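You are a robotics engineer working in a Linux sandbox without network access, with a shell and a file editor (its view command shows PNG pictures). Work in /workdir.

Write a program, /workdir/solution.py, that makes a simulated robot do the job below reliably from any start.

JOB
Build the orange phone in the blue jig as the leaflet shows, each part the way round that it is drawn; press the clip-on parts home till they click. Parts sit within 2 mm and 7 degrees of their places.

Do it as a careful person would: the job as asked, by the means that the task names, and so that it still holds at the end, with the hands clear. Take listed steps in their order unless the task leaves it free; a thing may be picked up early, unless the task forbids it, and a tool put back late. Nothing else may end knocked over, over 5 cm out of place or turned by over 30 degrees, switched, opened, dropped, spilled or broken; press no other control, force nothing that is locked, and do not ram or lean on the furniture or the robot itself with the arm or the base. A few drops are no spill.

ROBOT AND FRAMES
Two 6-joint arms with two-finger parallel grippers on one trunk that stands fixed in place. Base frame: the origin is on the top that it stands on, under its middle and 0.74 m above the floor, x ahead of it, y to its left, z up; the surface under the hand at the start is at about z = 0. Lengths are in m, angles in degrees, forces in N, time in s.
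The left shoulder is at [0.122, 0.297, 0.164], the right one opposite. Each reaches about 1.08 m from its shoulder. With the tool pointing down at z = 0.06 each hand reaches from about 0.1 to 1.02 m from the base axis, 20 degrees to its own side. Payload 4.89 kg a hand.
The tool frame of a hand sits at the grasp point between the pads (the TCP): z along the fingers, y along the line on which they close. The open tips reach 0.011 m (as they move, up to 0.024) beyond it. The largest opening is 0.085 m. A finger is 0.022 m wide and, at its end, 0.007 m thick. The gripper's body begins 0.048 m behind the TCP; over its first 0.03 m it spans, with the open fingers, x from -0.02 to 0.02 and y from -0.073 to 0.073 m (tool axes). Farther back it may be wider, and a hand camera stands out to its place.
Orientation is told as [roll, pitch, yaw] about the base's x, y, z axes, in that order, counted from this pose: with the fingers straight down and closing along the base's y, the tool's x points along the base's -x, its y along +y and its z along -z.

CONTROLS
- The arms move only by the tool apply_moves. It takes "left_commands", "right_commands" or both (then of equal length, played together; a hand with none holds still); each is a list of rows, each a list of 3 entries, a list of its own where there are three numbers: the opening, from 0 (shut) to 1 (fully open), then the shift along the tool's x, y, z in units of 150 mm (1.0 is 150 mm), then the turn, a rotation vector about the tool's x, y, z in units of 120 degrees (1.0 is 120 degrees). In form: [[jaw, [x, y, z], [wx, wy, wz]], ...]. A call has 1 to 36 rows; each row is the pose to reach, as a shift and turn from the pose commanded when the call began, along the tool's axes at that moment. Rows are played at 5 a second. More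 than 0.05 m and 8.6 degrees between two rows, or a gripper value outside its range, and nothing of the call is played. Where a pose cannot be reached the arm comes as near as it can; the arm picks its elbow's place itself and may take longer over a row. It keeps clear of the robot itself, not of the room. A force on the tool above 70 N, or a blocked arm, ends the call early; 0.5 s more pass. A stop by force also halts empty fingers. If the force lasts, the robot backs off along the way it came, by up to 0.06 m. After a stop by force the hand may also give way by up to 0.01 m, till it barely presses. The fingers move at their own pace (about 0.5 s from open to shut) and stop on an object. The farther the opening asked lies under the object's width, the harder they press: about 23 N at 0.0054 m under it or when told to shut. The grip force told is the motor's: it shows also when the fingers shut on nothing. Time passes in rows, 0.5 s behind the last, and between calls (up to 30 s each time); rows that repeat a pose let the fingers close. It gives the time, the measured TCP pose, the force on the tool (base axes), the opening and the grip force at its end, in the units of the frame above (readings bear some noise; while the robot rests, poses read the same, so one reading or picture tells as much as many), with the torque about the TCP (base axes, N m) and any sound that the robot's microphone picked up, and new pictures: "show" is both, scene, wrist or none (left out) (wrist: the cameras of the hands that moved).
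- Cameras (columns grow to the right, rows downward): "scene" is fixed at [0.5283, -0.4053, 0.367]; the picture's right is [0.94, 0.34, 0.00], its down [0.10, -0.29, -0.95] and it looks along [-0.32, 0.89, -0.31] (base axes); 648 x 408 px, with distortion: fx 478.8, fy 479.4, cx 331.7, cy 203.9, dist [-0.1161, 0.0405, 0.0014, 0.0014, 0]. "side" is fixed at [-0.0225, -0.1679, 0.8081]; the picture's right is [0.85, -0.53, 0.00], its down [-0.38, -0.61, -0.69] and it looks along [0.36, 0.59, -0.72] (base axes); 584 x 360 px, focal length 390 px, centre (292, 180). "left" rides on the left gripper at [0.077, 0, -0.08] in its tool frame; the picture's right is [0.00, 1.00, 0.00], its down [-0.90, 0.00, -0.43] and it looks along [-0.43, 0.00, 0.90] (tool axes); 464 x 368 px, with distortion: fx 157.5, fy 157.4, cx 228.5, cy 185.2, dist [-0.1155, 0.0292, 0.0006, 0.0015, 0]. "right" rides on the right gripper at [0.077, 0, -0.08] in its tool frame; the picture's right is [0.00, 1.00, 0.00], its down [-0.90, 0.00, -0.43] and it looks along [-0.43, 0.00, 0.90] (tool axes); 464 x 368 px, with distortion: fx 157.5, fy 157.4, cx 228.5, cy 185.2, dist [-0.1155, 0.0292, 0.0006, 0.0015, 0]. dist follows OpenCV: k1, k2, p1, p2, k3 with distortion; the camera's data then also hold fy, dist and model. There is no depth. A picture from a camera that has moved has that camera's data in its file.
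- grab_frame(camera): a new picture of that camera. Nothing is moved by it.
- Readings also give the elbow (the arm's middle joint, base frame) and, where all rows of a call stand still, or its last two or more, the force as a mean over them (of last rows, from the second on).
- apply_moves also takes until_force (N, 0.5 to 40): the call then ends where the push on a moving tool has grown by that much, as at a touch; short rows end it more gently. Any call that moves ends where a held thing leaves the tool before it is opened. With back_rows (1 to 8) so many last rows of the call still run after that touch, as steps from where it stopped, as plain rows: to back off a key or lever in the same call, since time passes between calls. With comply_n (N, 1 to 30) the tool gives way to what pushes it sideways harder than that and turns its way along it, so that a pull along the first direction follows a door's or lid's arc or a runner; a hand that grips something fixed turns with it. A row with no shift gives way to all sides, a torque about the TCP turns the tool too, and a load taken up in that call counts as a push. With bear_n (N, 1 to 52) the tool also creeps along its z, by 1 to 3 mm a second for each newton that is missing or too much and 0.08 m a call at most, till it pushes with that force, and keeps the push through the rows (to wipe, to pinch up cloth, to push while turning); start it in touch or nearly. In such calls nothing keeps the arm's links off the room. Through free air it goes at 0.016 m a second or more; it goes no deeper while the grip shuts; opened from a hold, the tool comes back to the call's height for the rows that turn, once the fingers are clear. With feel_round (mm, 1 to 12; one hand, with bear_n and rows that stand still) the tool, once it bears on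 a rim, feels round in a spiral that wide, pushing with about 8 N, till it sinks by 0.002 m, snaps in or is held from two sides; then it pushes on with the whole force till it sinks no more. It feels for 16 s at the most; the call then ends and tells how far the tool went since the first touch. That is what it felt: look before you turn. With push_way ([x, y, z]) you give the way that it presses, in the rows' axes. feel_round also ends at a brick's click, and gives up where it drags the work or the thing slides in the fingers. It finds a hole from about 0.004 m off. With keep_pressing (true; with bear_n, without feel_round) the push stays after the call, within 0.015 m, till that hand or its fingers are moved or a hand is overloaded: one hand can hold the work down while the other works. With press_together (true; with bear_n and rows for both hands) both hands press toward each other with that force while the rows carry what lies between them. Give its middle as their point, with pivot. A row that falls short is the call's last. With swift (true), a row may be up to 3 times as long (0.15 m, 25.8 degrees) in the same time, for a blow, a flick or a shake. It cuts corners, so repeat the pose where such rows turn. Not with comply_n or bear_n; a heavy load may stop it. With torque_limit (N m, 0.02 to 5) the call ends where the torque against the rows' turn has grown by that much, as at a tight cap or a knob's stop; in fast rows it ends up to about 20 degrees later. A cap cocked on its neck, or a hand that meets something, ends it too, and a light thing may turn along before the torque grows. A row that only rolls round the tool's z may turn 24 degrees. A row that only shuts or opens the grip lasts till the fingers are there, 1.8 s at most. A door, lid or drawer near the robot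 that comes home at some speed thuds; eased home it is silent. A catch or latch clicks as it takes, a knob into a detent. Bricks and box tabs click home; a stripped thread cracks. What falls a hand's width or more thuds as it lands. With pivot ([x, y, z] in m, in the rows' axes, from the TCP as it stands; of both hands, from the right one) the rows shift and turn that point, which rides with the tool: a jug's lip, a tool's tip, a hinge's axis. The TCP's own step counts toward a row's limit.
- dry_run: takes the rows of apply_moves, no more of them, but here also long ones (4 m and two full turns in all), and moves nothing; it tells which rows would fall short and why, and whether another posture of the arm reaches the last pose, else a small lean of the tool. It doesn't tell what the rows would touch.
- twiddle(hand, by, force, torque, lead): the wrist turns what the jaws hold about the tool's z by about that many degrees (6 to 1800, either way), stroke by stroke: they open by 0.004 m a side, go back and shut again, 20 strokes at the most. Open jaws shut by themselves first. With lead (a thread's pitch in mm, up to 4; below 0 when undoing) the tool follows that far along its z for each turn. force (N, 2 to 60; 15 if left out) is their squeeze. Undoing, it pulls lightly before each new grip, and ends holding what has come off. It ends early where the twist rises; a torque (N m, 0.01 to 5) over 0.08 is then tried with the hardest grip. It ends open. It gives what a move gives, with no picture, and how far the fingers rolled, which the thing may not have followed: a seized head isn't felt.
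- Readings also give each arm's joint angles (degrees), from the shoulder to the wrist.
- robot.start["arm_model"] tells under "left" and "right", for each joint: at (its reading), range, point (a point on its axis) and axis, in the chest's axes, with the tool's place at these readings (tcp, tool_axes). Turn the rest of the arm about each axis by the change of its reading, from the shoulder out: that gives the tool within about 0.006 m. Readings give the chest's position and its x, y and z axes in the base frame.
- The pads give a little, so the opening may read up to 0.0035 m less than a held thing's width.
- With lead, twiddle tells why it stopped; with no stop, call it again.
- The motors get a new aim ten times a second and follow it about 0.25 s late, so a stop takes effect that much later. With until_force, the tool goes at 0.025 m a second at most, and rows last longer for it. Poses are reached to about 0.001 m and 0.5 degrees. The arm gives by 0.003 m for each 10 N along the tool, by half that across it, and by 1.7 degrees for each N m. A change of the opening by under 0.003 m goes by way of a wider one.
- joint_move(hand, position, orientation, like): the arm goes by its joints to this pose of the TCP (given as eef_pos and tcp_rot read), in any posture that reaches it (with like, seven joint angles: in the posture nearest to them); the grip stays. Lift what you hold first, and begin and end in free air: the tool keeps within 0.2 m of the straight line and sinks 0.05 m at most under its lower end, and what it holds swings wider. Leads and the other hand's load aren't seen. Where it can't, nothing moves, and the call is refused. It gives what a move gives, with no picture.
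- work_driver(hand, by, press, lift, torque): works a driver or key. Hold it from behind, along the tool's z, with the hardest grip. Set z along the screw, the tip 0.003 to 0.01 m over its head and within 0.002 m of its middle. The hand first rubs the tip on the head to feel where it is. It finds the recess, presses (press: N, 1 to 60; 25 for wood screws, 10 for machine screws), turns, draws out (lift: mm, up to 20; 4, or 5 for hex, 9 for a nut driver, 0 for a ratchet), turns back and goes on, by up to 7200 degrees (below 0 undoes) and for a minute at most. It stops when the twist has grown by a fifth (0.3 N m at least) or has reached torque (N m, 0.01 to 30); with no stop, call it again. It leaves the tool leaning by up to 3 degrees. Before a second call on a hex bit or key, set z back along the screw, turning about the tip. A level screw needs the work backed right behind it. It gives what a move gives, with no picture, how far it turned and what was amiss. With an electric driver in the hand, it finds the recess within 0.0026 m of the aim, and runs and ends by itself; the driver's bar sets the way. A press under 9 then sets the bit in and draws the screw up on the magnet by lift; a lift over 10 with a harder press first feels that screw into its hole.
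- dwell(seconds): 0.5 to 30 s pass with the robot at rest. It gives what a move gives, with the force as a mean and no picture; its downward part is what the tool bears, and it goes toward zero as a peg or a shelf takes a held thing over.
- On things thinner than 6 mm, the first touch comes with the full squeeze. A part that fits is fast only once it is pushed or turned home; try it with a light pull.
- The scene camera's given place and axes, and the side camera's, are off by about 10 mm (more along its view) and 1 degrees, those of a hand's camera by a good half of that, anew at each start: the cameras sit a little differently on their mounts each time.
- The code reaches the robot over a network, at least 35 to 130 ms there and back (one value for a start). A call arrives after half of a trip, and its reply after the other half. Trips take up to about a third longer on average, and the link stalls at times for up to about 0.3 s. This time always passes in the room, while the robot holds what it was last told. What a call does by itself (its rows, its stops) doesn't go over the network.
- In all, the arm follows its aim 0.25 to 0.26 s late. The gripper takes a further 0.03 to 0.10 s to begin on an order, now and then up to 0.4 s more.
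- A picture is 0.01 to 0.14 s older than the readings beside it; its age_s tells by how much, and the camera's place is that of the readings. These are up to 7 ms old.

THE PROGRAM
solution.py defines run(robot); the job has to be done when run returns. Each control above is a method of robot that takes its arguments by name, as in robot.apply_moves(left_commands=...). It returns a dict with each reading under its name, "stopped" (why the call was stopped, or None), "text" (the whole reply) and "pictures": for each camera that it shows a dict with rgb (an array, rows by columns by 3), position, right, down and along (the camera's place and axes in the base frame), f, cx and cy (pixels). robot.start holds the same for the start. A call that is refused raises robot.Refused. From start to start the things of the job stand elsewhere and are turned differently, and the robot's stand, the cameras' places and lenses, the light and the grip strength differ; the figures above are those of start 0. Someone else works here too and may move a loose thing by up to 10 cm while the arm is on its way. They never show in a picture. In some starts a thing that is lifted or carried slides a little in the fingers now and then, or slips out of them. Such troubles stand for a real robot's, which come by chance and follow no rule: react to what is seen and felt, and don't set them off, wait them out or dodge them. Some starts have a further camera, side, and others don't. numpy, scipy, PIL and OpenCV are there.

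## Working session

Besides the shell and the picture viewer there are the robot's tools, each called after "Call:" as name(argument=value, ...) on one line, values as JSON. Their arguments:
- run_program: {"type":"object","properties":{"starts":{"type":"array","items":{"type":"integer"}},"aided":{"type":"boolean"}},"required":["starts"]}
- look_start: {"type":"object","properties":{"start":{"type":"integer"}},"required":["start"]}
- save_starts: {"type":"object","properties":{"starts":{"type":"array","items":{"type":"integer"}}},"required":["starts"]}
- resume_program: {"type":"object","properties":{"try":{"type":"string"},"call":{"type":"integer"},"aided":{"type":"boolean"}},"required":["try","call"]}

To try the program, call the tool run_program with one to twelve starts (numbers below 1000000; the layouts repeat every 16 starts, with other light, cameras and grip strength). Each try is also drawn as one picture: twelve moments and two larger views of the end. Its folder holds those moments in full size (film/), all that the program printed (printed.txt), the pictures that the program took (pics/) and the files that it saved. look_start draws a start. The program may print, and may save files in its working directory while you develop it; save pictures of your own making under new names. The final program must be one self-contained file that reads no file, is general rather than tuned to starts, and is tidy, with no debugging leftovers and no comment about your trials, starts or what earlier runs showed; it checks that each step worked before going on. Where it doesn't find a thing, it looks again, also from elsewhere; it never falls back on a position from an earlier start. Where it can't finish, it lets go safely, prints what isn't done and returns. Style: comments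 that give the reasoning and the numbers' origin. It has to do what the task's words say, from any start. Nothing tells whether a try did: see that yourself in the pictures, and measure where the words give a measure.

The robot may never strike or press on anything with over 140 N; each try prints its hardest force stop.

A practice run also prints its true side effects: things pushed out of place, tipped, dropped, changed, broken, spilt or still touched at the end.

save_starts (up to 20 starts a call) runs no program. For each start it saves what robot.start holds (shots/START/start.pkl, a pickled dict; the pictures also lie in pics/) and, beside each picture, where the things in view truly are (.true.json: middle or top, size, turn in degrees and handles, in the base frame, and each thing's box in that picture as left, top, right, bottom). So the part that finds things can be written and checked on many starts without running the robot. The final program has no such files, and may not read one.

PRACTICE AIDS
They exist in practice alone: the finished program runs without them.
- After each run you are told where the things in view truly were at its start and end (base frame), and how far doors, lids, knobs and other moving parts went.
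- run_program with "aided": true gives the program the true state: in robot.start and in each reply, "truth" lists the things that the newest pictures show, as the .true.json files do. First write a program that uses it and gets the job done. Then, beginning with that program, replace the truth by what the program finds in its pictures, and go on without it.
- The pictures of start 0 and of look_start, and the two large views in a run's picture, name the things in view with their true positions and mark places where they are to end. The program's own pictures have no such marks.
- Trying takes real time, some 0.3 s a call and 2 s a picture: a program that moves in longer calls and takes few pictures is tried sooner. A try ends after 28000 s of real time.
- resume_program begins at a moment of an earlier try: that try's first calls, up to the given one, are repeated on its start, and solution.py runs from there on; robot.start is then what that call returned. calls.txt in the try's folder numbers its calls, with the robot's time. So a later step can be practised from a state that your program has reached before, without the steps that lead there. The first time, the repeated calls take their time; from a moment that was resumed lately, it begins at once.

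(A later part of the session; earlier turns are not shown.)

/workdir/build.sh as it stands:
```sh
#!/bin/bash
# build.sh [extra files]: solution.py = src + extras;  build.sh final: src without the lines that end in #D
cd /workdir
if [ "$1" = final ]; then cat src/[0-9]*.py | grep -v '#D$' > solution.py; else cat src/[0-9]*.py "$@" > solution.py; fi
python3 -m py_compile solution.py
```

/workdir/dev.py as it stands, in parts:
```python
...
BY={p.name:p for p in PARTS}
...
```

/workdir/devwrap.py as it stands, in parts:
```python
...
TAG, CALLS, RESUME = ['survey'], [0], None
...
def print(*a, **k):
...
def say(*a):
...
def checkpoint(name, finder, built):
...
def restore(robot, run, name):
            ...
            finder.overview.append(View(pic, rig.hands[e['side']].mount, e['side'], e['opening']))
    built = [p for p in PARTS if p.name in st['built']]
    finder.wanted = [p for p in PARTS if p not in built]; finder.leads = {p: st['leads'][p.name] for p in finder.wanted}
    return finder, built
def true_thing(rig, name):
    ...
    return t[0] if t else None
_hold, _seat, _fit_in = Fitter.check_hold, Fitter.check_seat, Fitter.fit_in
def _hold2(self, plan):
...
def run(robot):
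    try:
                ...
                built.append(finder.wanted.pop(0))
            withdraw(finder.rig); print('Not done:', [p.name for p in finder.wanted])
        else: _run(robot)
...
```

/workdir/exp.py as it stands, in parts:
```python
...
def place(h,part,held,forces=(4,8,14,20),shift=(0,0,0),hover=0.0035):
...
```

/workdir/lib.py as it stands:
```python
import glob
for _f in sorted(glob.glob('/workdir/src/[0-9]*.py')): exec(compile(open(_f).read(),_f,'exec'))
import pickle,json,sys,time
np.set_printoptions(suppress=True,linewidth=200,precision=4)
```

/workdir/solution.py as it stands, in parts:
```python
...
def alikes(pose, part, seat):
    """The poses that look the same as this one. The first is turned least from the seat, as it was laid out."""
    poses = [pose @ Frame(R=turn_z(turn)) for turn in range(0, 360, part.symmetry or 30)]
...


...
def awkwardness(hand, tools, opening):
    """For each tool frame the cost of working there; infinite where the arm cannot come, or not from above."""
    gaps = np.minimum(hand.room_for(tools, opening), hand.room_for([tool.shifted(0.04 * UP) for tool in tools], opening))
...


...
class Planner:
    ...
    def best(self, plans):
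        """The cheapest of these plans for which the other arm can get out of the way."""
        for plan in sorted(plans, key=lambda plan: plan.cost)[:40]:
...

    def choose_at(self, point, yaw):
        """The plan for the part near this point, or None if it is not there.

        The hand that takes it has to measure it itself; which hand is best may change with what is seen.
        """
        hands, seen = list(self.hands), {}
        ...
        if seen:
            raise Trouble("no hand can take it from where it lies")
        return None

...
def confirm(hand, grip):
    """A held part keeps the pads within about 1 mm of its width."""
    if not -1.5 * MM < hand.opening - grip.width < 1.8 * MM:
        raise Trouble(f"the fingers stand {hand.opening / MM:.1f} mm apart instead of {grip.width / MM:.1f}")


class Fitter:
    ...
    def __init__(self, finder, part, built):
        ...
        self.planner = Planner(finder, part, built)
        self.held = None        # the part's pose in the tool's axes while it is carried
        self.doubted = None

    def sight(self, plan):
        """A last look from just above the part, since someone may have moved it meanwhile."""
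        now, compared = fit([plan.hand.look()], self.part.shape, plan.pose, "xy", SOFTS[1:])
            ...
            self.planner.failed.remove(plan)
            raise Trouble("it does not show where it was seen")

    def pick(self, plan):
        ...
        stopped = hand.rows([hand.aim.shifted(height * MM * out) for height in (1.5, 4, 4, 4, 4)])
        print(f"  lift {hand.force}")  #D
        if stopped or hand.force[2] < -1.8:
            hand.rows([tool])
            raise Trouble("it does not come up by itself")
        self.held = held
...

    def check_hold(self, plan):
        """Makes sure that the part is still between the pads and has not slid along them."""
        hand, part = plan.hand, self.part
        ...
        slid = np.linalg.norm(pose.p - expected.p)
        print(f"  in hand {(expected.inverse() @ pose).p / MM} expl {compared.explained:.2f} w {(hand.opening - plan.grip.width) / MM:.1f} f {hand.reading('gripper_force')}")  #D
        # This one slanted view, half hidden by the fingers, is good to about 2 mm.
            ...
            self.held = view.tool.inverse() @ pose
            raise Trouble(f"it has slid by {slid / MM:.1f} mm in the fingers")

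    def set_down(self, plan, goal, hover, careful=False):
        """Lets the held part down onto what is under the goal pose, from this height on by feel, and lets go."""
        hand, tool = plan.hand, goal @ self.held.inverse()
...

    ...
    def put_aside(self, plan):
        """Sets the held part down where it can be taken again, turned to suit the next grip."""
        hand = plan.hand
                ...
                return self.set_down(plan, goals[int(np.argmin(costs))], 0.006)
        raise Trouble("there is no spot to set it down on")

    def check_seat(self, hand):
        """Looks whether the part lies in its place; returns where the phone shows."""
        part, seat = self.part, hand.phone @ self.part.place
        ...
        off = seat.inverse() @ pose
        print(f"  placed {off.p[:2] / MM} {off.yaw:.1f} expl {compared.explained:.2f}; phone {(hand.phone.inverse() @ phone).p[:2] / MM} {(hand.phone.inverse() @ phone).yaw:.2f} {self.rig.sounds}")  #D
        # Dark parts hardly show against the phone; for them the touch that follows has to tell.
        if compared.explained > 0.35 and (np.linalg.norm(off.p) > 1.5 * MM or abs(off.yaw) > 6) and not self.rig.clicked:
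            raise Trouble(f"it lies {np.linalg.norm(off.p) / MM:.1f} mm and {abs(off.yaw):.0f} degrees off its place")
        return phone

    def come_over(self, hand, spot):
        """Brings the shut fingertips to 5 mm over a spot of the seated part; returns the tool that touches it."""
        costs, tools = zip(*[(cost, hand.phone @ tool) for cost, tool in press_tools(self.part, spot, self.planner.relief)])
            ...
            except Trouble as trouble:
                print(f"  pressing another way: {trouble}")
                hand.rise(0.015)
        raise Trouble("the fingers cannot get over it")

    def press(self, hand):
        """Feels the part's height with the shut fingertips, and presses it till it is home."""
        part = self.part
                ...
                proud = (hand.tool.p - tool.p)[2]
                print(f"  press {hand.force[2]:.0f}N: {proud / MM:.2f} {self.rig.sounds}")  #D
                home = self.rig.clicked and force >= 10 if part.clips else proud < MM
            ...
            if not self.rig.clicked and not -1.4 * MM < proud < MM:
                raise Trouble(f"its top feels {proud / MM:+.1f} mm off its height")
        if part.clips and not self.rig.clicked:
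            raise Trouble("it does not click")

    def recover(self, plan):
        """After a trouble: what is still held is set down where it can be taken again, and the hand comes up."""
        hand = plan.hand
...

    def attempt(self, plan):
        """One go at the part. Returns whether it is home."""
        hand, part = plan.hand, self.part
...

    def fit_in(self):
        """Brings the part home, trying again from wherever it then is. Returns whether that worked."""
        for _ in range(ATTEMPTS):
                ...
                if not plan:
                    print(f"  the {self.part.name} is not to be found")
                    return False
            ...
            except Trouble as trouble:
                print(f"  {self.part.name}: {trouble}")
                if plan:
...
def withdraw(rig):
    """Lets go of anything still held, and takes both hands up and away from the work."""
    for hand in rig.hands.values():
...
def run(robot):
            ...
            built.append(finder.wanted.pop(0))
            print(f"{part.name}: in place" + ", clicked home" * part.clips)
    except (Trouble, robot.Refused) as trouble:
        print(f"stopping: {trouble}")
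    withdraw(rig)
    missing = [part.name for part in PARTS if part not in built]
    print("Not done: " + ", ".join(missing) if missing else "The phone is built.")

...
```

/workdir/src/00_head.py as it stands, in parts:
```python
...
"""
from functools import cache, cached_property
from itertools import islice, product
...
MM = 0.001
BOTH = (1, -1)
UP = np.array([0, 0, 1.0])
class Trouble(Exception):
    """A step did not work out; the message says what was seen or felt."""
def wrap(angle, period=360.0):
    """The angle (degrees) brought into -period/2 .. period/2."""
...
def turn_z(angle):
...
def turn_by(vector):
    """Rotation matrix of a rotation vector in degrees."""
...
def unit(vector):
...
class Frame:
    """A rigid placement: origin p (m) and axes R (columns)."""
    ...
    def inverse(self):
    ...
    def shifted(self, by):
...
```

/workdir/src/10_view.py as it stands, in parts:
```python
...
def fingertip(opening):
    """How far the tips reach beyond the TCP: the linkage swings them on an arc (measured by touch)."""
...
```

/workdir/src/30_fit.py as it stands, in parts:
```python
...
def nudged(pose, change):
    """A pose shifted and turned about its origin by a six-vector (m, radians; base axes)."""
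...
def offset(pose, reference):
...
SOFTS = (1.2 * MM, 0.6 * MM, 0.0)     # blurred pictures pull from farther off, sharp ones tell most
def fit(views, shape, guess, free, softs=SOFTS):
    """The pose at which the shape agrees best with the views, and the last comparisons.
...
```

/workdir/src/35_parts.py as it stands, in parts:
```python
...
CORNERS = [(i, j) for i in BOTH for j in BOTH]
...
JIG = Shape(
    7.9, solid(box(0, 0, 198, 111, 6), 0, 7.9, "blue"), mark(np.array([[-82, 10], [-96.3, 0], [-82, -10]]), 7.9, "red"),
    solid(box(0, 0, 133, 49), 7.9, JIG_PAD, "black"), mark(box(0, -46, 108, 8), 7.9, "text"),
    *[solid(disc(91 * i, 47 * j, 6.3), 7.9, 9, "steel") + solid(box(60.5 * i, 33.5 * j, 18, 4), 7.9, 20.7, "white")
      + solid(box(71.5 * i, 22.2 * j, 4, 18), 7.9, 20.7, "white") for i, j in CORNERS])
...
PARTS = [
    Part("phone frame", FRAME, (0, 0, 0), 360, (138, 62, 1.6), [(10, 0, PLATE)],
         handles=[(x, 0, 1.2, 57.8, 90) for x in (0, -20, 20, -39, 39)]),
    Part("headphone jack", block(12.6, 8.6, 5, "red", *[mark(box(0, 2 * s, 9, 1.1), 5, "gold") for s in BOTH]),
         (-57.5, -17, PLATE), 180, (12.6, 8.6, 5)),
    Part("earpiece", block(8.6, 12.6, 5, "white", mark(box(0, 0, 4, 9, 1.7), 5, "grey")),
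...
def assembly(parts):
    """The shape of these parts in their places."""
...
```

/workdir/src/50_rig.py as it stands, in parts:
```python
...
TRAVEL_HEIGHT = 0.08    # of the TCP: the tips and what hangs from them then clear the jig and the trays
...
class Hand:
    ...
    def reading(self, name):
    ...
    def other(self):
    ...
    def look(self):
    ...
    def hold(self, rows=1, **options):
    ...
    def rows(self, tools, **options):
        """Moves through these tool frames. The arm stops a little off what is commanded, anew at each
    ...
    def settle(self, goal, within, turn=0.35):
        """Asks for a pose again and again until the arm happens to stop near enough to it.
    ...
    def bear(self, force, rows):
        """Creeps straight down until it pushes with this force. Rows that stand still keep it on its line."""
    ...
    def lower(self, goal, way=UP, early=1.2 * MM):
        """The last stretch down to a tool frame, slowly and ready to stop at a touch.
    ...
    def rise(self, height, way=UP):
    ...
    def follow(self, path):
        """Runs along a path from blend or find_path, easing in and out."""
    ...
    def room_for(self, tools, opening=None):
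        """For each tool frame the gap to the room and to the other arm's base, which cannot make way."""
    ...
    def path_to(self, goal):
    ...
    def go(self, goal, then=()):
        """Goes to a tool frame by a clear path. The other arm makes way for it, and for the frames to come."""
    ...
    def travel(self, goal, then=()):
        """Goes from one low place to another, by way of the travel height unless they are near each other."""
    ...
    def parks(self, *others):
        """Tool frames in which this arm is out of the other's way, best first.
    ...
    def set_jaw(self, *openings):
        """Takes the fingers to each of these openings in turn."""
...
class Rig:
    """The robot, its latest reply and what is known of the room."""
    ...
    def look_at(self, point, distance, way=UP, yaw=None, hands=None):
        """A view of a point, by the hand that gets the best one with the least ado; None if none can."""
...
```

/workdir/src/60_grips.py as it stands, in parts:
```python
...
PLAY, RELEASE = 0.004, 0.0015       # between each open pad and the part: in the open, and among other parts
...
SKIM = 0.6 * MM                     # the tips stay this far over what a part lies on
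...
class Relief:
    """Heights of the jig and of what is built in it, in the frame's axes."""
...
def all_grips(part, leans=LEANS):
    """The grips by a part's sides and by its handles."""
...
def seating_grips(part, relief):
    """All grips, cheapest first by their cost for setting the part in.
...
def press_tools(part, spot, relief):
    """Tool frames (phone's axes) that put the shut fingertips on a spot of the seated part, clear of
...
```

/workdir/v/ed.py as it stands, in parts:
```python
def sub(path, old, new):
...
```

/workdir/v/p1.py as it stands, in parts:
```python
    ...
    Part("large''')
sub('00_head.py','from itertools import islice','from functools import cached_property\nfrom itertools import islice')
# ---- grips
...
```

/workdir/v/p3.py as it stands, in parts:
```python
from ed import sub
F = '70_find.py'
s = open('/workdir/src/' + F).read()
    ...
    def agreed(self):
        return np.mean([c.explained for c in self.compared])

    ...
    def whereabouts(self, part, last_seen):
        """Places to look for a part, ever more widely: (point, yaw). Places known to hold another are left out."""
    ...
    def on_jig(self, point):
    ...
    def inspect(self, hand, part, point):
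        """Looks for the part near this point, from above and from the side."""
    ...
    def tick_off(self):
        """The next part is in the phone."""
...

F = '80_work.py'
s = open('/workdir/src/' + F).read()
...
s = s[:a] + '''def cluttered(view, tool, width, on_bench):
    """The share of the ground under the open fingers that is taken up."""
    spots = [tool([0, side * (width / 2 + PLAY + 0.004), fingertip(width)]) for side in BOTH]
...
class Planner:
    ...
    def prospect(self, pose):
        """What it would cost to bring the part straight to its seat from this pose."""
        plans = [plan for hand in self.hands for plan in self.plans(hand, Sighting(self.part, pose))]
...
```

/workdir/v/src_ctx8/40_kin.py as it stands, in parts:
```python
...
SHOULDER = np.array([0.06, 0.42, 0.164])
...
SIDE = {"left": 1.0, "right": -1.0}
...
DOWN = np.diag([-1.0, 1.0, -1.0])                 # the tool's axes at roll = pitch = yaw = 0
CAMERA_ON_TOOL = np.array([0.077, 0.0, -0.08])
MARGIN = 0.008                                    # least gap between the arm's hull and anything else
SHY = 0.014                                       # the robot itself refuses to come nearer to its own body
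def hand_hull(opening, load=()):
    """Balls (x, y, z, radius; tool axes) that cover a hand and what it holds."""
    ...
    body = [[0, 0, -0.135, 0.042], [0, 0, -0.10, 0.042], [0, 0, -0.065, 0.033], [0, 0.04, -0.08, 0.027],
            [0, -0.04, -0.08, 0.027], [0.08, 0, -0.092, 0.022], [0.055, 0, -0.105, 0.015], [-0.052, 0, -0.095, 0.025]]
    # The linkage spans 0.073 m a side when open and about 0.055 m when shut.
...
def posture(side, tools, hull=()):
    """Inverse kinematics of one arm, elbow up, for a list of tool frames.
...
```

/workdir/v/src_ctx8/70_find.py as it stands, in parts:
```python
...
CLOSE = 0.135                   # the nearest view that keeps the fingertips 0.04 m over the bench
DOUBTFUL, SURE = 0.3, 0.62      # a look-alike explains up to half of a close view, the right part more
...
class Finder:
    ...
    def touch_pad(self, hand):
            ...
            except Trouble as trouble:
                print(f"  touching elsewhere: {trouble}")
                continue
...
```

```bash
cd /workdir && python3 - <<'EOF'
s=open('v/p3.py').read()
open('v/p3.py','w').write(s[:s.index("F = '80_work.py'")])
EOF
cd v && python3 p3.py && cd .. && cat > src/80_work.py <<'EOF'


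# ----------------------------------------------------------------------------------------------
# Choosing how to take a part
# ----------------------------------------------------------------------------------------------
UNDER_PEDESTAL = 0.005      # a pedestal is 7 mm high, so the tips may reach this far below a part on it
FERRY = 4.0                 # the cost of setting a part down on the way, to take it anew
# A tumbled part is righted by leaning the hand over with it. At these leans the camera, on one side, and
# the cable's plug, on the other, still pass over the trays.
STEEPEST = (-32, 48)


def alikes(pose, part, seat):
    """The poses that look the same as this one. The first is turned least from the seat, as it was laid out."""
    poses = [pose @ Frame(R=turn_z(turn)) for turn in range(0, 360, part.symmetry or 30)]
    return sorted(poses, key=lambda alike: abs(wrap(alike.yaw - seat.yaw)))


def cluttered(view, tool, width, on_bench):
    """The share of the ground under the open fingers that is taken up."""
    spots = [tool([0, side * (width / 2 + PLAY + 0.004), fingertip(width)]) for side in BOTH]
    return np.mean([taken_up(view, Frame(spot, turn_z(tool.yaw)), (13, 5), 2 * MM, on_bench) for spot in spots])


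def awkwardness(hand, tools, opening):
    """For each tool frame the cost of working there; infinite where the arm cannot come, or not from above."""
    gaps = np.minimum(hand.room_for(tools, opening), hand.room_for([tool.shifted(0.04 * UP) for tool in tools], opening))
    stretch = np.linalg.norm([tool.p[:2] - SHOULDER[:2] * [1, SIDE[hand.side]] for tool in tools], axis=1)
    # Leaned over, the hand has to keep its camera and its plug over the trays, and higher over the phone.
    ends = np.array([tool([CAMERA_ON_TOOL, PLUG_ON_TOOL]) for tool in tools])
    over_phone = np.all(np.abs(hand.phone.inverse()(ends)[..., :2]) < [0.1, 0.06], -1)
    fits = (gaps > 2 * MM) & np.all(ends[..., 2] > 0.044 + 0.012 * over_phone, -1) & [tool.tilt < 49 for tool in tools]
    # Within the last 0.014 m the robot's own model of its body may be stricter than this one.
    tight = 40 * np.maximum(0, 0.02 - gaps) + 250 * np.maximum(0, 0.014 - gaps) + 2 * (gaps < 0.005)
    return np.where(fits, tight + 4 * np.maximum(0, stretch - 0.7), np.inf)


class Plan:
    """A hand takes a part that lies so with this grip, and brings it to its seat or, as a ferry, aside.

    lean: the hand's lean when it lets go.
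    """

    def __init__(self, cost, hand, stance, pose, grip, play):
        self.cost, self.hand, self.stance, self.pose, self.grip, self.play = cost, hand, stance, pose, grip, play
        self.tool, self.ferry, self.lean = pose @ grip.tool, False, grip.lean

    def as_ferry(self, cost, lean):
        plan = copy(self)
        plan.cost, plan.ferry, plan.lean = self.cost + self.grip.weakness + cost, True, lean
        return plan

    def rolled(self, lean):
        """How the part is turned, in its own axes, when the hand leans over to this lean."""
        return self.grip.tool.R @ turn_by([0, lean - self.grip.lean, 0]) @ self.grip.tool.R.T

    def righting(self):
        """The ferry that turns a tumbled part farthest toward face up and lets it fall least."""
        def askew(lean):
            return np.degrees(np.arccos(np.clip(self.rolled(lean)[2] @ self.stance.shape.face, -1, 1)))

        lean = min(STEEPEST, key=askew)
        gain, upward = askew(self.lean) - askew(lean), self.rolled(lean)[2]
        fall = max(0, np.min(self.stance.shape.points @ upward) - np.min(self.grip.tips @ upward))
        # It tips over from 30 degrees on if it stands on a side, from 75 if it lies face down. With less
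        # it is only brought to where the hand has more room.
        if gain < 0.42 * askew(self.lean):
            return self.as_ferry(2 * FERRY, self.lean)
        return self.as_ferry(0.3 * fall / MM - 0.08 * gain, lean)


class Planner:
    """Finds the next part and the best way to take it; what was tried before is tried last."""

    def __init__(self, finder):
        self.finder, self.part = finder, finder.wanted[0]
        self.hands = [hand for hand in finder.rig.hands.values() if hand.phone]
        self.grips = {self.part: seating_grips(self.part, finder.relief)}
        self.last_seen, self.tried = None, []
        self.astray = False         # whether it lies where it fell, or where it did not go in

    def takings(self, hand, stance, pose):
        """Plans with the best grip of each kind for which the fingers have room where the part lies."""
        if stance not in self.grips:
            self.grips[stance] = all_grips(stance, (0, 22, -22, *STEEPEST))
        in_phone, floor = hand.phone.inverse() @ pose, pose(stance.shape.points)[:, 2].min()
        by_jig = bool(np.all(np.abs(in_phone.p[:2]) < JIG.points.max(0)[:2] + stance.shape.reach + 0.015))
        raised = floor - hand.bench > (TRAY_TOP + PEDESTAL_TOP) / 2
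        floor += -UNDER_PEDESTAL if raised and (stance.thin or self.finder.on_jig(pose.p)) else SKIM
        best = {}
        for grip in self.grips[stance]:
            # Pressing on a part that stands on its pedestal would tip it off.
            if (raised and not self.tried) if grip.by_feel else pose(grip.tips)[:, 2].min() < floor - 0.1 * MM:
                continue
            for play in (PLAY, RELEASE)[:1 + by_jig]:
                # The relief counts parts 0.8 mm too high, and a grip can lose about as much of its depth.
                lack = grip.lack(self.finder.relief, in_phone, play) if by_jig else 0.0
                cost = 2 * lack / MM + (play < PLAY)
                if lack < 1.5 * MM and cost + grip.cost < best.get(grip.kind, [np.inf])[0]:
                    best[grip.kind] = (cost + grip.cost, Plan(cost, hand, stance, pose, grip, play))
        return [plan for _, plan in best.values()]

    def drawbacks(self, plan, view):
        """The cost of the way there, of things seen under the fingers and of repeating an earlier try."""
        hand, tool = plan.hand, plan.tool
        cost = 0.3 * np.linalg.norm(tool.p - hand.tool.p) + abs(wrap(tool.yaw - hand.tool.yaw)) / 900
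        if view and not self.finder.on_jig(tool.p):
            cost += 8 * cluttered(view, tool, plan.grip.width, plan.pose.p[2] - hand.bench < TRAY_TOP / 2)
        for earlier in self.tried:
            if np.linalg.norm(earlier.tool.p - tool.p) < 0.04:
                cost += 2 * (tool.R[:, 1] @ earlier.tool.R[:, 1]) ** 4
                cost += 2 * (earlier.hand is hand and tool.R[:, 0] @ earlier.tool.R[:, 0] > 0.9)
        return cost

    def plans(self, hand, seen):
        """All the ways in which this hand can take the part as it is seen."""
        seat, cheapest, takings, found = hand.phone @ self.part.place, self.grips[self.part][0], [], []
        for index, pose in enumerate(alikes(seen.pose, seen.stance, seat)):
            for plan in self.takings(hand, seen.stance, pose):
                plan.cost += 0.5 * bool(index)
                takings.append(plan)
        ferry = cheapest.cost - cheapest.weakness + FERRY * (1 + sum(plan.ferry for plan in self.tried))
        # What is not clearly seen to lie face up after a fall gets a better look on the bare bench first.
        unsure = self.astray and not self.part.thin and seen.agreed < SURE
        for width in {plan.grip.width for plan in takings}:
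            batch = [plan for plan in takings if plan.grip.width == width]
            tools = [plan.tool for plan in batch] + [seat @ plan.grip.tool for plan in batch]
            for plan, here, at_seat in zip(batch, *awkwardness(hand, tools, width + 2 * PLAY).reshape(2, -1)):
                if here == np.inf:
                    continue
                plan.cost += here + self.drawbacks(plan, seen.view)
                if seen.stance is not self.part:
                    found.append(plan.righting())
                    continue
                if not (plan.grip.below_foot and self.finder.on_jig(plan.pose.p)):
                    found.append(plan.as_ferry(ferry, plan.lean))
                plan.cost += plan.grip.cost + at_seat + 5 * FERRY * unsure
                found += [plan] * bool(at_seat < np.inf)
        return found

    def prospect(self, pose):
        """What it would cost to bring the part straight to its seat from this pose."""
        plans = [plan for hand in self.hands for plan in self.plans(hand, Sighting(self.part, pose))]
        return min((plan.cost for plan in plans if not plan.ferry), default=99)

    def best(self, plans):
        """The cheapest of these plans for which the other arm can get out of the way."""
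        for plan in sorted(plans, key=lambda plan: plan.cost)[:40]:
            hand, ends = plan.hand, [plan.tool] + [plan.hand.phone @ self.part.place @ plan.grip.tool] * (not plan.ferry)
            hull = hand_hull(plan.grip.width + 2 * plan.play)
            if all(hand.other.parks(posture(hand.side, [end, end.shifted(0.05 * UP)], hull)[0]) for end in ends):
                return plan
        return None

    def choose_at(self, point, yaw):
        """The plan for the part near this point, or None if it is not there.

        The hand that takes it has to measure it itself; which hand is best may change with what is seen.
        """
        hands, seen = list(self.hands), {}
        latest = Sighting(self.part, Frame([*point[:2], 0.03 if self.finder.on_jig(point) else PEDESTAL_TOP], turn_z(yaw)))
        while hands:
            plans = [plan for hand in hands for plan in self.plans(hand, seen.get(hand, latest))]
            for plan in plans:
                plan.cost += 0.7 * (plan.hand not in seen)
            plan = self.best(plans)
            if plan and plan.hand in seen:
                return plan
            if seen and not plan:
                break
            hand = plan.hand if plan else max(hands, key=lambda hand: SIDE[hand.side] * point[1])
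            try:
                latest = seen[hand] = self.finder.inspect(hand, self.part, point)
            except Trouble as trouble:
                print(f"  {trouble}")
                hands.remove(hand)
                continue
            if not latest:
                return None
            point, _ = self.last_seen = latest.lead
        if seen:
            raise Trouble("no hand can take it from where it lies")
        return None

    def choose(self):
        for point, yaw in self.finder.whereabouts(self.part, self.last_seen):
            plan = self.choose_at(point, yaw)
            if plan:
                return plan
        return None


# ----------------------------------------------------------------------------------------------
# Building the phone
# ----------------------------------------------------------------------------------------------
SQUEEZE = 0.005         # the opening asked for lies this far under the part's width, which gives about 20 N
ATTEMPTS = 12           # righting a part that fell face down takes about four


def confirm(hand, grip):
    """A held part keeps the pads within about 1 mm of its width."""
    if not -1.5 * MM < hand.opening - grip.width < 1.8 * MM:
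        raise Trouble(f"the fingers stand {hand.opening / MM:.1f} mm apart instead of {grip.width / MM:.1f}")


class Fitter:
    """Brings the next part from wherever it is to its place in the phone."""

    def __init__(self, finder):
        self.rig, self.finder, self.part, self.planner = finder.rig, finder, finder.wanted[0], Planner(finder)
        self.held = None        # the part's pose in the tool's axes while it is carried
        self.doubted = None

    def sight(self, plan):
        """A last look from just above the part, since someone may have moved it meanwhile."""
        now = Sighting(plan.stance, *fit([plan.hand.look()], plan.stance.shape, plan.pose, "xy", SOFTS[1:]))
        print(f"  hover {(plan.pose.inverse() @ now.pose).p / MM} expl {now.agreed:.2f}")  #D
        # From here steel can look just like the tray, so a place that was measured twice is believed.
        twice = self.doubted and np.linalg.norm(self.doubted.p - plan.pose.p) < 0.002
        if not twice and (now.agreed < 0.1 or np.linalg.norm(now.pose.p - plan.pose.p) > 0.003):
            self.doubted = plan.pose
            raise Trouble("it does not show where it was seen")

    def reach_down(self, plan):
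        """Lets the open fingers down beside the part; returns how much higher than expected it lies."""
        hand, out = plan.hand, plan.pose.R[:, 2]
        if plan.grip.by_feel:
            # A handle is 1.8 to 3 mm high, so the tips are pressed on the ground round it.
            hand.settle(hand.lower(plan.tool.shifted(0.003 * out), out, TRAY_TOP), (0.8, 0.5, 1.0))
            for _ in range(3):
                if hand.force[2] < 0.8:
                    hand.bear(2, 10)
            hand.bear(8, 6)
            return hand.tool.p - plan.tool.p
        # What has fallen may lie on a tray although it seemed to lie on the bench.
        tool = hand.lower(plan.tool, out, TRAY_TOP + MM if self.planner.astray else 1.2 * MM)
        hand.settle(tool, (0.8, 0.6, 0.25))
        return tool.p - plan.tool.p

    def pick(self, plan):
        hand, grip, out = plan.hand, plan.grip, plan.pose.R[:, 2]
        hand.jaw = min(hand.jaw, grip.width + 2 * plan.play)     # the fingers open only where they have room
        hand.travel(plan.tool.shifted(0.018 * out), [plan.tool])
        hand.jaw = grip.width + 2 * plan.play
        self.sight(plan)
        self.planner.tried.append(plan)
        higher = self.reach_down(plan)
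        # Closing centres the part between the pads and turns it square to them.
        held, wanted = hand.tool.inverse() @ plan.pose.shifted(higher @ out * out), grip.tool.inverse()
        held, down = Frame([held.p[0], wanted.p[1], held.p[2]], wanted.R), hand.aim
        # Shut in one go, the tips may ride over a low edge. The gripper makes no step under 3 mm.
        steps = [1.6 * MM] * (grip.by_feel and plan.play == PLAY) + [-1.5 * MM, -SQUEEZE]
        hand.set_jaw(*(grip.width + step for step in steps))
        print(f"  grip s{self.finder.stances(self.part).index(plan.stance)} c{grip.closing} l{grip.lean}>{plan.lean} feel {grip.by_feel} play {plan.play / MM} tips {grip.tips[:, 2].min() / MM:.1f} up {higher[2] / MM:.1f} short {grip.short / MM:.1f} cost {plan.cost:.1f} ferry {plan.ferry} {hand.side}: w {(hand.opening - grip.width) / MM:.1f} f {hand.reading('gripper_force')} {hand.force}")  #D
        confirm(hand, grip)
        start = hand.tool if grip.by_feel else down
        stopped = hand.rows([start.shifted(height * MM * out) for height in (1.5, 4, 4, 4, 4)])
        print(f"  lift {hand.force}")  #D
        # No part weighs 1 N; a tray or the phone that came along would pull with 2 N or more.
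        if hand.force[2] < -1.8:
            hand.rows([start])
            raise Trouble("it does not come up by itself")
        self.held, corners = held, np.abs(plan.stance.shape.points).max(0)
        hand.load = [[*held(corners * [i, j, 0.5]), 0.005] for i, j in CORNERS]
        if stopped or hand.rise(0.022, out):
            raise Trouble("it is lost on the way up")
        self.check_hold(plan)

    def check_hold(self, plan):
        """Makes sure that the part is still between the pads and has not slid along them."""
        hand = plan.hand
        view = hand.look()
        confirm(hand, plan.grip)
        expected = view.tool @ self.held
        pose, (compared,) = fit([view], plan.stance.shape, expected, "yx"[plan.grip.closing // 90 % 2], SOFTS[1:])
        slid = np.linalg.norm(pose.p - expected.p)
        print(f"  in hand {(expected.inverse() @ pose).p / MM} expl {compared.explained:.2f} w {(hand.opening - plan.grip.width) / MM:.1f} f {hand.reading('gripper_force')}")  #D
        # This one slanted view, half hidden by the fingers, is good to about 2 mm. A ferry can do with more.
        if compared.explained > 0.4 and slid > 2.5 * MM and not plan.ferry:
            self.held = view.tool.inverse() @ pose
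            raise Trouble(f"it has slid by {slid / MM:.1f} mm in the fingers")

    def set_down(self, plan, goal, hover, seating=False):
        """Lets the held part down onto what is under the goal pose, from this height on by feel, and lets go."""
        hand, tool = plan.hand, goal @ self.held.inverse()
        hand.travel(tool.shifted((hover + 0.012) * UP), [tool])
        if seating:
            self.check_hold(plan)
            hand.settle(hand.lower(tool.shifted(hover * UP)), (0.3, 0.3, 0.8))
        else:
            hand.settle(hand.lower(tool.shifted(hover * UP), UP, hover), (0.8, 0.8, 1.2))
        confirm(hand, plan.grip)
        hand.bear(2, int(1.5 * hover / MM) + 5)     # at 2 N it creeps 0.7 mm a row
        if hand.force[2] < 0.8:
            hand.bear(2, 5)
        print(f"  down {(hand.tool @ self.held).p / MM - goal.p / MM} {hand.force} {self.rig.sounds}")  #D
        self.let_go(plan, RELEASE if seating else PLAY)
        hand.rise(hover + 0.012)

    def let_go(self, plan, play):
        self.planner.last_seen = Sighting(plan.stance, plan.hand.tool @ self.held).lead
        self.held, plan.hand.load = None, []
        plan.hand.set_jaw(plan.grip.width + 2 * play)

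    def put_aside(self, plan):
        """Sets the held part down where it can be taken again, turned to suit the next grip."""
        hand, shape, rolled = plan.hand, plan.stance.shape, Frame(R=plan.rolled(plan.lean))
        self.planner.astray = False
        if plan.grip.below_foot:
            # The tips would meet the bench first, so it goes back where it was. Turned by 20 degrees, it
            # still overhangs its pedestal where the pads take it.
            choices = [[plan.pose @ Frame(R=turn_z(turn)) for turn in ((20, -20) if plan.ferry else (0,))]]
        else:
            lowest = rolled(np.vstack([shape.points, plan.grip.tips]))[:, 2].min()
            choices = ([Frame(spot - lowest * UP, turn_z(hand.phone.yaw + turn)) @ rolled for turn in range(0, 360, 45)]
                       for spot in self.finder.bare_spots(hand, shape.reach + 0.025))
        for goals in choices:
            costs = awkwardness(hand, [goal @ self.held.inverse() for goal in goals], plan.grip.width + 2 * PLAY)
            for index, goal in enumerate(goals):
                costs[index] += abs(wrap((goal @ self.held.inverse()).yaw - hand.tool.yaw)) / 900
                if plan.stance is self.part and costs[index] < np.inf:
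                    costs[index] += self.planner.prospect(goal)
            if costs.min() < np.inf:
                return self.set_down(plan, goals[costs.argmin()], 0.006)
        raise Trouble("there is no spot to set it down on")

    def check_seat(self, hand):
        """Looks whether the part lies in its place; returns where the phone shows."""
        part, seat = self.part, hand.phone @ self.part.place
        view = self.rig.look_at(seat([0, 0, part.shape.level]), CLOSE + 0.3 * part.shape.reach, hands=[hand])
        if not view:
            return hand.phone
        phone, _ = fit([view], assembly(self.finder.built + [part]), hand.phone, "xyZ", SOFTS[1:])
        phone = phone if np.linalg.norm(phone.p - hand.phone.p) < 2 * MM else hand.phone
        seat = phone @ part.place
        pose, (compared,) = fit([view], part.shape, seat, "xy" + "Z" * bool(part.symmetry), SOFTS[1:])
        off = seat.inverse() @ pose
        print(f"  placed {off.p[:2] / MM} {off.yaw:.1f} expl {compared.explained:.2f}; phone {(hand.phone.inverse() @ phone).p[:2] / MM} {(hand.phone.inverse() @ phone).yaw:.2f} {self.rig.sounds}")  #D
        # One view tells a small part's turn to some degrees only, and dark parts hardly show against the
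        # phone. The touch that follows tells more surely; this look keeps it from crushing a stray part.
        if compared.explained > 0.35 and (np.linalg.norm(off.p) > 2 * MM or abs(off.yaw) > 10) and not self.rig.clicked:
            raise Trouble(f"it lies {np.linalg.norm(off.p) / MM:.1f} mm and {abs(off.yaw):.0f} degrees off its place")
        return phone

    def come_over(self, hand, spot):
        """Brings the shut fingertips to 5 mm over a spot of the seated part; returns the tool that touches it."""
        costs, tools = zip(*[(cost, hand.phone @ tool) for cost, tool in press_tools(self.part, spot, self.finder.relief)])
        costs += awkwardness(hand, tools, 0.0) + [abs(wrap(tool.yaw - hand.tool.yaw)) / 300 for tool in tools]
        hand.jaw = 0.0
        for tool in [tools[index] for index in np.argsort(costs)[:4] if costs[index] < np.inf]:
            try:
                hand.travel(tool.shifted(0.018 * UP), [tool])
                hand.settle(hand.lower(tool.shifted(0.005 * UP)), (0.8, 0.8, 1.2))
                return tool
            except Trouble as trouble:
                print(f"  pressing another way: {trouble}")
                hand.rise(0.015)
        raise Trouble("the fingers cannot get over it")

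    def press(self, hand):
        """Feels the part's height with the shut fingertips, and presses it till it is home."""
        part = self.part
        for spot in part.presses:
            tool = self.come_over(hand, spot)
            hand.bear(2, 13)
            for force in (5, 10, 18, 30):       # the clips take about 10 N at most
                hand.bear(force, 4)
                proud = (hand.tool.p - tool.p)[2]
                print(f"  press {hand.force[2]:.0f}N: {proud / MM:.2f} {self.rig.sounds}")  #D
                home = self.rig.clicked and force >= 10 if part.clips else proud < MM
                if home or not -2 * MM < proud < 3.5 * MM:
                    break
            hand.rise(0.02)
            # The walls of the pockets are 2 mm high, and the arm reads heights to about 0.5 mm.
            if not self.rig.clicked and not -1.4 * MM < proud < MM:
                raise Trouble(f"its top feels {proud / MM:+.1f} mm off its height")
        if part.clips and not self.rig.clicked:
            raise Trouble("it does not click")

    def recover(self, plan):
        """After a trouble: what is still held is set down where it can be taken again, and the hand comes up."""
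        hand = plan.hand
        if plan in self.planner.tried:
            self.planner.astray = self.finder.upset = True
        try:
            if self.held:
                hand.hold(2)        # empty fingers need this long to shut
                confirm(hand, plan.grip)
                self.put_aside(plan)
        except Trouble as trouble:
            print(f"  {trouble}")
            self.planner.astray = True
            if self.held:
                hand.hold(2)
                for _ in range(4):      # what is still held goes down onto whatever lies under it
                    if plan.grip.width - hand.opening < 1.5 * MM and hand.force[2] < 0.8:
                        hand.bear(2, 36)
                self.let_go(plan, RELEASE)
        if hand.jaw < hand.opening - MM:
            hand.set_jaw(hand.opening + 2 * RELEASE)
        if hand.tool.p[2] < TRAVEL_HEIGHT - 0.01:
            hand.rise(0.03)

    def attempt(self, plan):
        """One go at the part. Returns whether it is home."""
        hand, part = plan.hand, self.part
        self.rig.sounds = []
        self.pick(plan)
        if plan.ferry:
            self.put_aside(plan)
            return False
        self.set_down(plan, hand.phone @ part.place, max(part.shape.height + MM, plan.grip.short + 3 * MM), seating=True)
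        phone = self.check_seat(hand)
        self.press(hand)
        # The frame has 0.5 mm of play in the jig, and one view measures it to about 0.3 mm.
        change = offset(phone, hand.phone) * (0.4 if self.finder.built else 1)
        for each in self.planner.hands:
            each.phone = nudged(each.phone, change)
        return True

    def fit_in(self):
        """Brings the part home, trying again from wherever it then is. Returns whether that worked."""
        for _ in range(ATTEMPTS):
            plan = None
            try:
                plan = self.planner.choose()
                if not plan:
                    print(f"  the {self.part.name} is not to be found")
                    return False
                if self.attempt(plan):
                    return True
            except Trouble as trouble:
                print(f"  {self.part.name}: {trouble}")
                if plan:
                    self.recover(plan)
                    if self.part.clips and self.rig.clicked:    # it is fast, and must not be pulled at
                        return True
        return False


def withdraw(rig):
    """Lets go of anything still held, and takes both hands up and away from the work."""
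    for hand in rig.hands.values():
        try:
            if hand.jaw < hand.opening - MM:
                hand.set_jaw(hand.opening + 2 * RELEASE)
            if hand.tool.p[2] < TRAVEL_HEIGHT:
                hand.rise(0.03)
            for height in (0.25, 0.18):
                goal = hand.tool.shifted((height - hand.tool.p[2]) * UP)
                path = hand.tool.p[2] < height - 0.03 and hand.path_to(goal)
                if path:
                    hand.follow(path)
        except (Trouble, rig.robot.Refused) as trouble:
            print(f"  {trouble}")


def run(robot):
    rig = Rig(robot)
    finder = Finder(rig)
    try:
        finder.start()
        # Later parts would cover a missing one, so the work ends at the first that does not go in.
        while finder.wanted and Fitter(finder).fit_in():
            finder.tick_off()
            print(f"{finder.built[-1].name}: in place" + ", clicked home" * finder.built[-1].clips)
    except (Trouble, robot.Refused) as trouble:
        print(f"stopping: {trouble}")
    withdraw(rig)
    print("Not done: " + ", ".join(part.name for part in finder.wanted) if finder.wanted else "The phone is built.")
EOF
cat > v/p4.py <<'EOF'
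from ed import sub
sub('00_head.py', 'from functools import', 'from copy import copy\nfrom functools import')
sub('40_kin.py', 'CAMERA_ON_TOOL = np.array([0.077, 0.0, -0.08])\n', 'CAMERA_ON_TOOL, PLUG_ON_TOOL = (0.08, 0, -0.092), (-0.052, 0, -0.095)      # their housings\' middles\n')
sub('40_kin.py', '[0.08, 0, -0.092, 0.022], [0.055, 0, -0.105, 0.015], [-0.052, 0, -0.095, 0.025]]', '[*CAMERA_ON_TOOL, 0.022], [0.055, 0, -0.105, 0.015], [*PLUG_ON_TOOL, 0.025]]')
sub('70_find.py', "return np.mean([c.explained for c in self.compared])", "return np.mean([c.explained for c in self.compared] or [1.0])")
EOF
cd v && python3 p4.py; cd ..; grep -n "CAMERA_ON_TOOL\|on_level\|agreement(" src/*
```

```text
src/40_kin.py:11:CAMERA_ON_TOOL, PLUG_ON_TOOL = (0.08, 0, -0.092), (-0.052, 0, -0.095)      # their housings' middles
src/40_kin.py:21:            [0, -0.04, -0.08, 0.027], [*CAMERA_ON_TOOL, 0.022], [0.055, 0, -0.105, 0.015], [*PLUG_ON_TOOL, 0.025]]
src/80_work.py:30:    ends = np.array([tool([CAMERA_ON_TOOL, PLUG_ON_TOOL]) for tool in tools])
```

```bash
cd /workdir && sed -i 's/0.044 + 0.012 \* over_phone/0.044 + 0.016 * over_phone/' src/80_work.py && python3 v/slips.py 025 026 027 028 029 030 031 2>&1 | cut -c1-220
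```

```text
027_start26 352 main board left 3 rows from [268. 255.  31.] to [266. 254.  55.]  -> (array([259., 252.,  15.]), -79.0, 0)
030_start44 107 phone frame right 3 rows from [216. 321.  30.] to [214. 320.  54.]  -> (array([207., 320.,  17.]), -91.0, 0)
030_start47 145 headphone jack left 22 rows from [ 234. -451.   81.] to [ 236. -440.   81.] stopped in r -> (array([ 260., -419.,   11.]), -112.0, 90)
031_start51 604 battery left 21 rows from [348. 326.  81.] to [334.  37.  81.] stopped in r -> (array([343.,  49.,   8.]), -106.0, 11)
031_start51 661 link strip left 12 rows from [408. 127.  80.] to [354.  -1.  80.] stopped in r -> (array([348.,  36.,   8.]), -164.0, 15)
031_start60 695 large bracket right 3 rows from [255. -37.  30.] to [248. -37.  51.] stopped in r -> None
031_start62 435 main camera left 18 rows from [144. 103.  80.] to [345. 373.  81.] stopped in r -> (array([342., 388.,  30.]), 152.0, 100)
031_start63 675 link strip left 13 rows from [442. 117.  80.] to [387.  25.  81.] stopped in r -> (array([404.,  47.,   1.]), 172.0, 0)
```

```bash
cd /workdir && python3 - <<'EOF'
s=open('devwrap.py').read()
a=s.index("_hold, _seat, _fit_in =")
s=s[:a]+'''_hold, _seat, _fit_in, _recognise, _set_down = Fitter.check_hold, Fitter.check_seat, Fitter.fit_in, Finder.recognise, Fitter.set_down
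def _hold2(self, plan):
    hand, held = plan.hand, self.held
    try: return _hold(self, plan)
    finally:
        t = true_thing(self.rig, self.part.name)
        if t: print('      T in hand', ((hand.tool @ held).inverse()(t['centre']) * 1e3).round(1), f"yaw {wrap(t['yaw'] - (hand.tool @ held).yaw, self.part.symmetry or 1):.0f} tilt {t.get('tilt')}")
def _seat2(self, hand):
    try: return _seat(self, hand)
    finally:
        t = true_thing(self.rig, self.part.name); f = true_thing(self.rig, 'phone frame')
        if t and f:
            F = Frame(f['centre'], turn_z(f['yaw']))
            print('      T placed', ((F.inverse()(t['centre']) - self.part.place.p) * 1e3).round(1), f"yaw {wrap(t['yaw'] - f['yaw']):.0f} tilt {t.get('tilt')}")
def _recognise2(self, hand, views, part, point):
    t = true_thing(self.rig, part.name)
    if t: print('      T lies', (np.array(t['centre']) * 1e3).round(1), f"yaw {t['yaw']} tilt {t.get('tilt')} z {t.get('foot_top_z')} asked {(point[:2] * 1e3).round()} jig {(self.jig.inverse()(t['centre'])[:2] * 1e3).round()} call {CALLS[0]}")
    with open('looks.pkl', 'ab') as fh: pickle.dump(dict(name=part.name, time=self.rig.reply['time_s'], point=point, true=t, upset=self.upset, built=len(self.built), side=hand.side, bench=hand.bench, phone=(hand.phone.p, hand.phone.R), call=CALLS[0], all=self.rig.reply.get('truth')), fh)
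    return _recognise(self, hand, views, part, point)
DROP, RNG, OUT = dict(rate=0.0, only=None, span=(0, 1.15), lean=0.6, last=None), [None], []
def _set_down2(self, plan, goal, hover, seating=False):
    rng, hand = RNG[0], plan.hand
    if seating and not hasattr(self, 'dropped') and (not DROP['only'] or self.part.name in DROP['only']) and rng.random() < DROP['rate']:
        tool = goal @ self.held.inverse(); up = lambda t: t.shifted((TRAVEL_HEIGHT - t.p[2]) * UP)
        hand.go(up(hand.tool), [tool, up(tool)]); path = hand.path_to(up(tool))
        if path:
            self.dropped = True
            k = int(np.clip(rng.uniform(*DROP['span']) * len(path), 1, len(path)))
            hand.follow(path[:k]) if k > 1 else None
            way = unit(np.r_[path[-1].p[:2] - path[0].p[:2], 0] + 1e-9) if k < len(path) else unit(np.r_[rng.normal(size=2), 0]) * 0.5
            if not self.part.long and rng.random() < DROP['lean']:
                leaned = hand.aim @ Frame(R=turn_by([0, -np.sign(plan.lean + 1e-3 * rng.normal()) * rng.uniform(15, 35), 0]))
                p = hand.path_to(leaned)
                if p: hand.follow(p)
            start, shut = hand.aim, hand.jaw; steps = [start.shifted(way * d) for d in (0.005, 0.015, 0.028, 0.03)]
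            if min(hand.room_for(steps)) < 0.003: steps = [start] * 4
            hand.rows(steps, jaws=[shut, shut, min(shut + 0.012, 0.085), min(shut + 0.012, 0.085)]); hand.set_jaw(shut)
            print(f'  INJECT {self.part.name} at {(hand.tool.p * 1e3).round()} call {CALLS[0]}')
            raise Trouble('injected slip')
    return _set_down(self, plan, goal, hover, seating)
def _fit_in2(self):
    if not self.finder.built and not RESUME: checkpoint('jig', self.finder, [])
    TAG[0] = self.part.name
    ok = _fit_in(self)
    checkpoint(self.part.name, self.finder, self.finder.built + [self.part] * ok)
    if hasattr(self, 'dropped') or not ok: OUT.append(f"{self.part.name} {len(self.planner.tried)}{'' if ok else ' FAILED'}")
    if self.part.name == DROP['last']: raise Trouble('enough')
    return ok or (DROP['rate'] > 0 and self.part.name not in ('phone frame', 'main board', 'back cover') and len([o for o in OUT if 'FAILED' in o]) < 4)
Fitter.check_hold, Fitter.check_seat, Fitter.fit_in, Finder.recognise, Fitter.set_down = _hold2, _seat2, _fit_in2, _recognise2, _set_down2
_run = run
def run(robot):
    RNG[0] = np.random.default_rng(int(robot.start['pictures']['left']['rgb'].sum()) if robot.start.get('pictures', {}).get('left') else 1)
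    try:
        if RESUME:
            finder = restore(robot, *RESUME)
            while finder.wanted and Fitter(finder).fit_in(): finder.tick_off()
            withdraw(finder.rig); print('Not done:', [p.name for p in finder.wanted])
        else: _run(robot)
    except Exception: say(traceback.format_exc()[-900:])
    lines = open('log.txt').read().splitlines(); names = tuple('  ' + p.name + ':' for p in PARTS)
    odd = [l[:150] for l in lines if (l.startswith(names + ('stopping',)) and not DROP['rate']) or 'leant' in l or 'to be found' in l]
    builtins.print('\\n'.join(odd[:8] + ['; '.join(OUT)] + lines[-1:]))
'''
s=s.replace('''    built = [p for p in PARTS if p.name in st['built']]
    finder.wanted = [p for p in PARTS if p not in built]; finder.leads = {p: st['leads'][p.name] for p in finder.wanted}
    return finder, built''','''    finder.built = [p for p in PARTS if p.name in st['built']]; finder.relief = Relief(finder.built); finder.upset = False; finder.record = None
    finder.wanted = [p for p in PARTS if p not in finder.built]; finder.leads = {p: st['leads'][p.name] for p in finder.wanted}
    return finder''')
open('devwrap.py','w').write(s)
EOF
cat > x_drop.py <<'EOF'
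DROP.update(rate=1.0, last='port board')
EOF
./build.sh devwrap.py x_drop.py && python3 - <<'EOF'
import sys; sys.path.insert(0,'/workdir')
from dev import *
# grips for card reader
built=PARTS[:11]; R=Relief(built); t=time.time()
G=seating_grips(BY['card reader'],R); print(time.time()-t)
seen=set()
for g in G:
    if g.kind in seen: continue
    seen.add(g.kind); print(g.kind, round(g.cost,1), round(g.short/MM,1), (g.tips[:,2].min()/MM).round(1))
    if len(seen)>16: break
EOF
```

```text
0.20560455322265625
(0, 0, -1) -2.9 1.6 0.2
(180, 0, 1) -2.9 1.6 0.2
(0, -12, 0) -2.2 1.8 0.2
(180, 12, 0) -2.2 1.8 0.2
(0, -22, 0) -1.7 1.9 0.2
(180, 22, 0) -1.7 1.9 0.2
(0, 22, 0) -1.6 2.0 0.2
(180, -22, 0) -1.6 2.0 0.2
(0, 32, 0) -1.2 2.0 0.2
(180, -32, 0) -1.2 2.0 0.2
(0, -32, 0) -1.1 2.0 0.2
(180, 32, 0) -1.1 2.0 0.2
(0, 42, 0) -0.6 1.7 0.6
(180, -42, 0) -0.6 1.7 0.6
(0, -42, 0) -0.1 2.1 0.6
(180, 42, 0) -0.1 2.1 0.6
(90, 0, 0) 3.2 3.3 1.4
```

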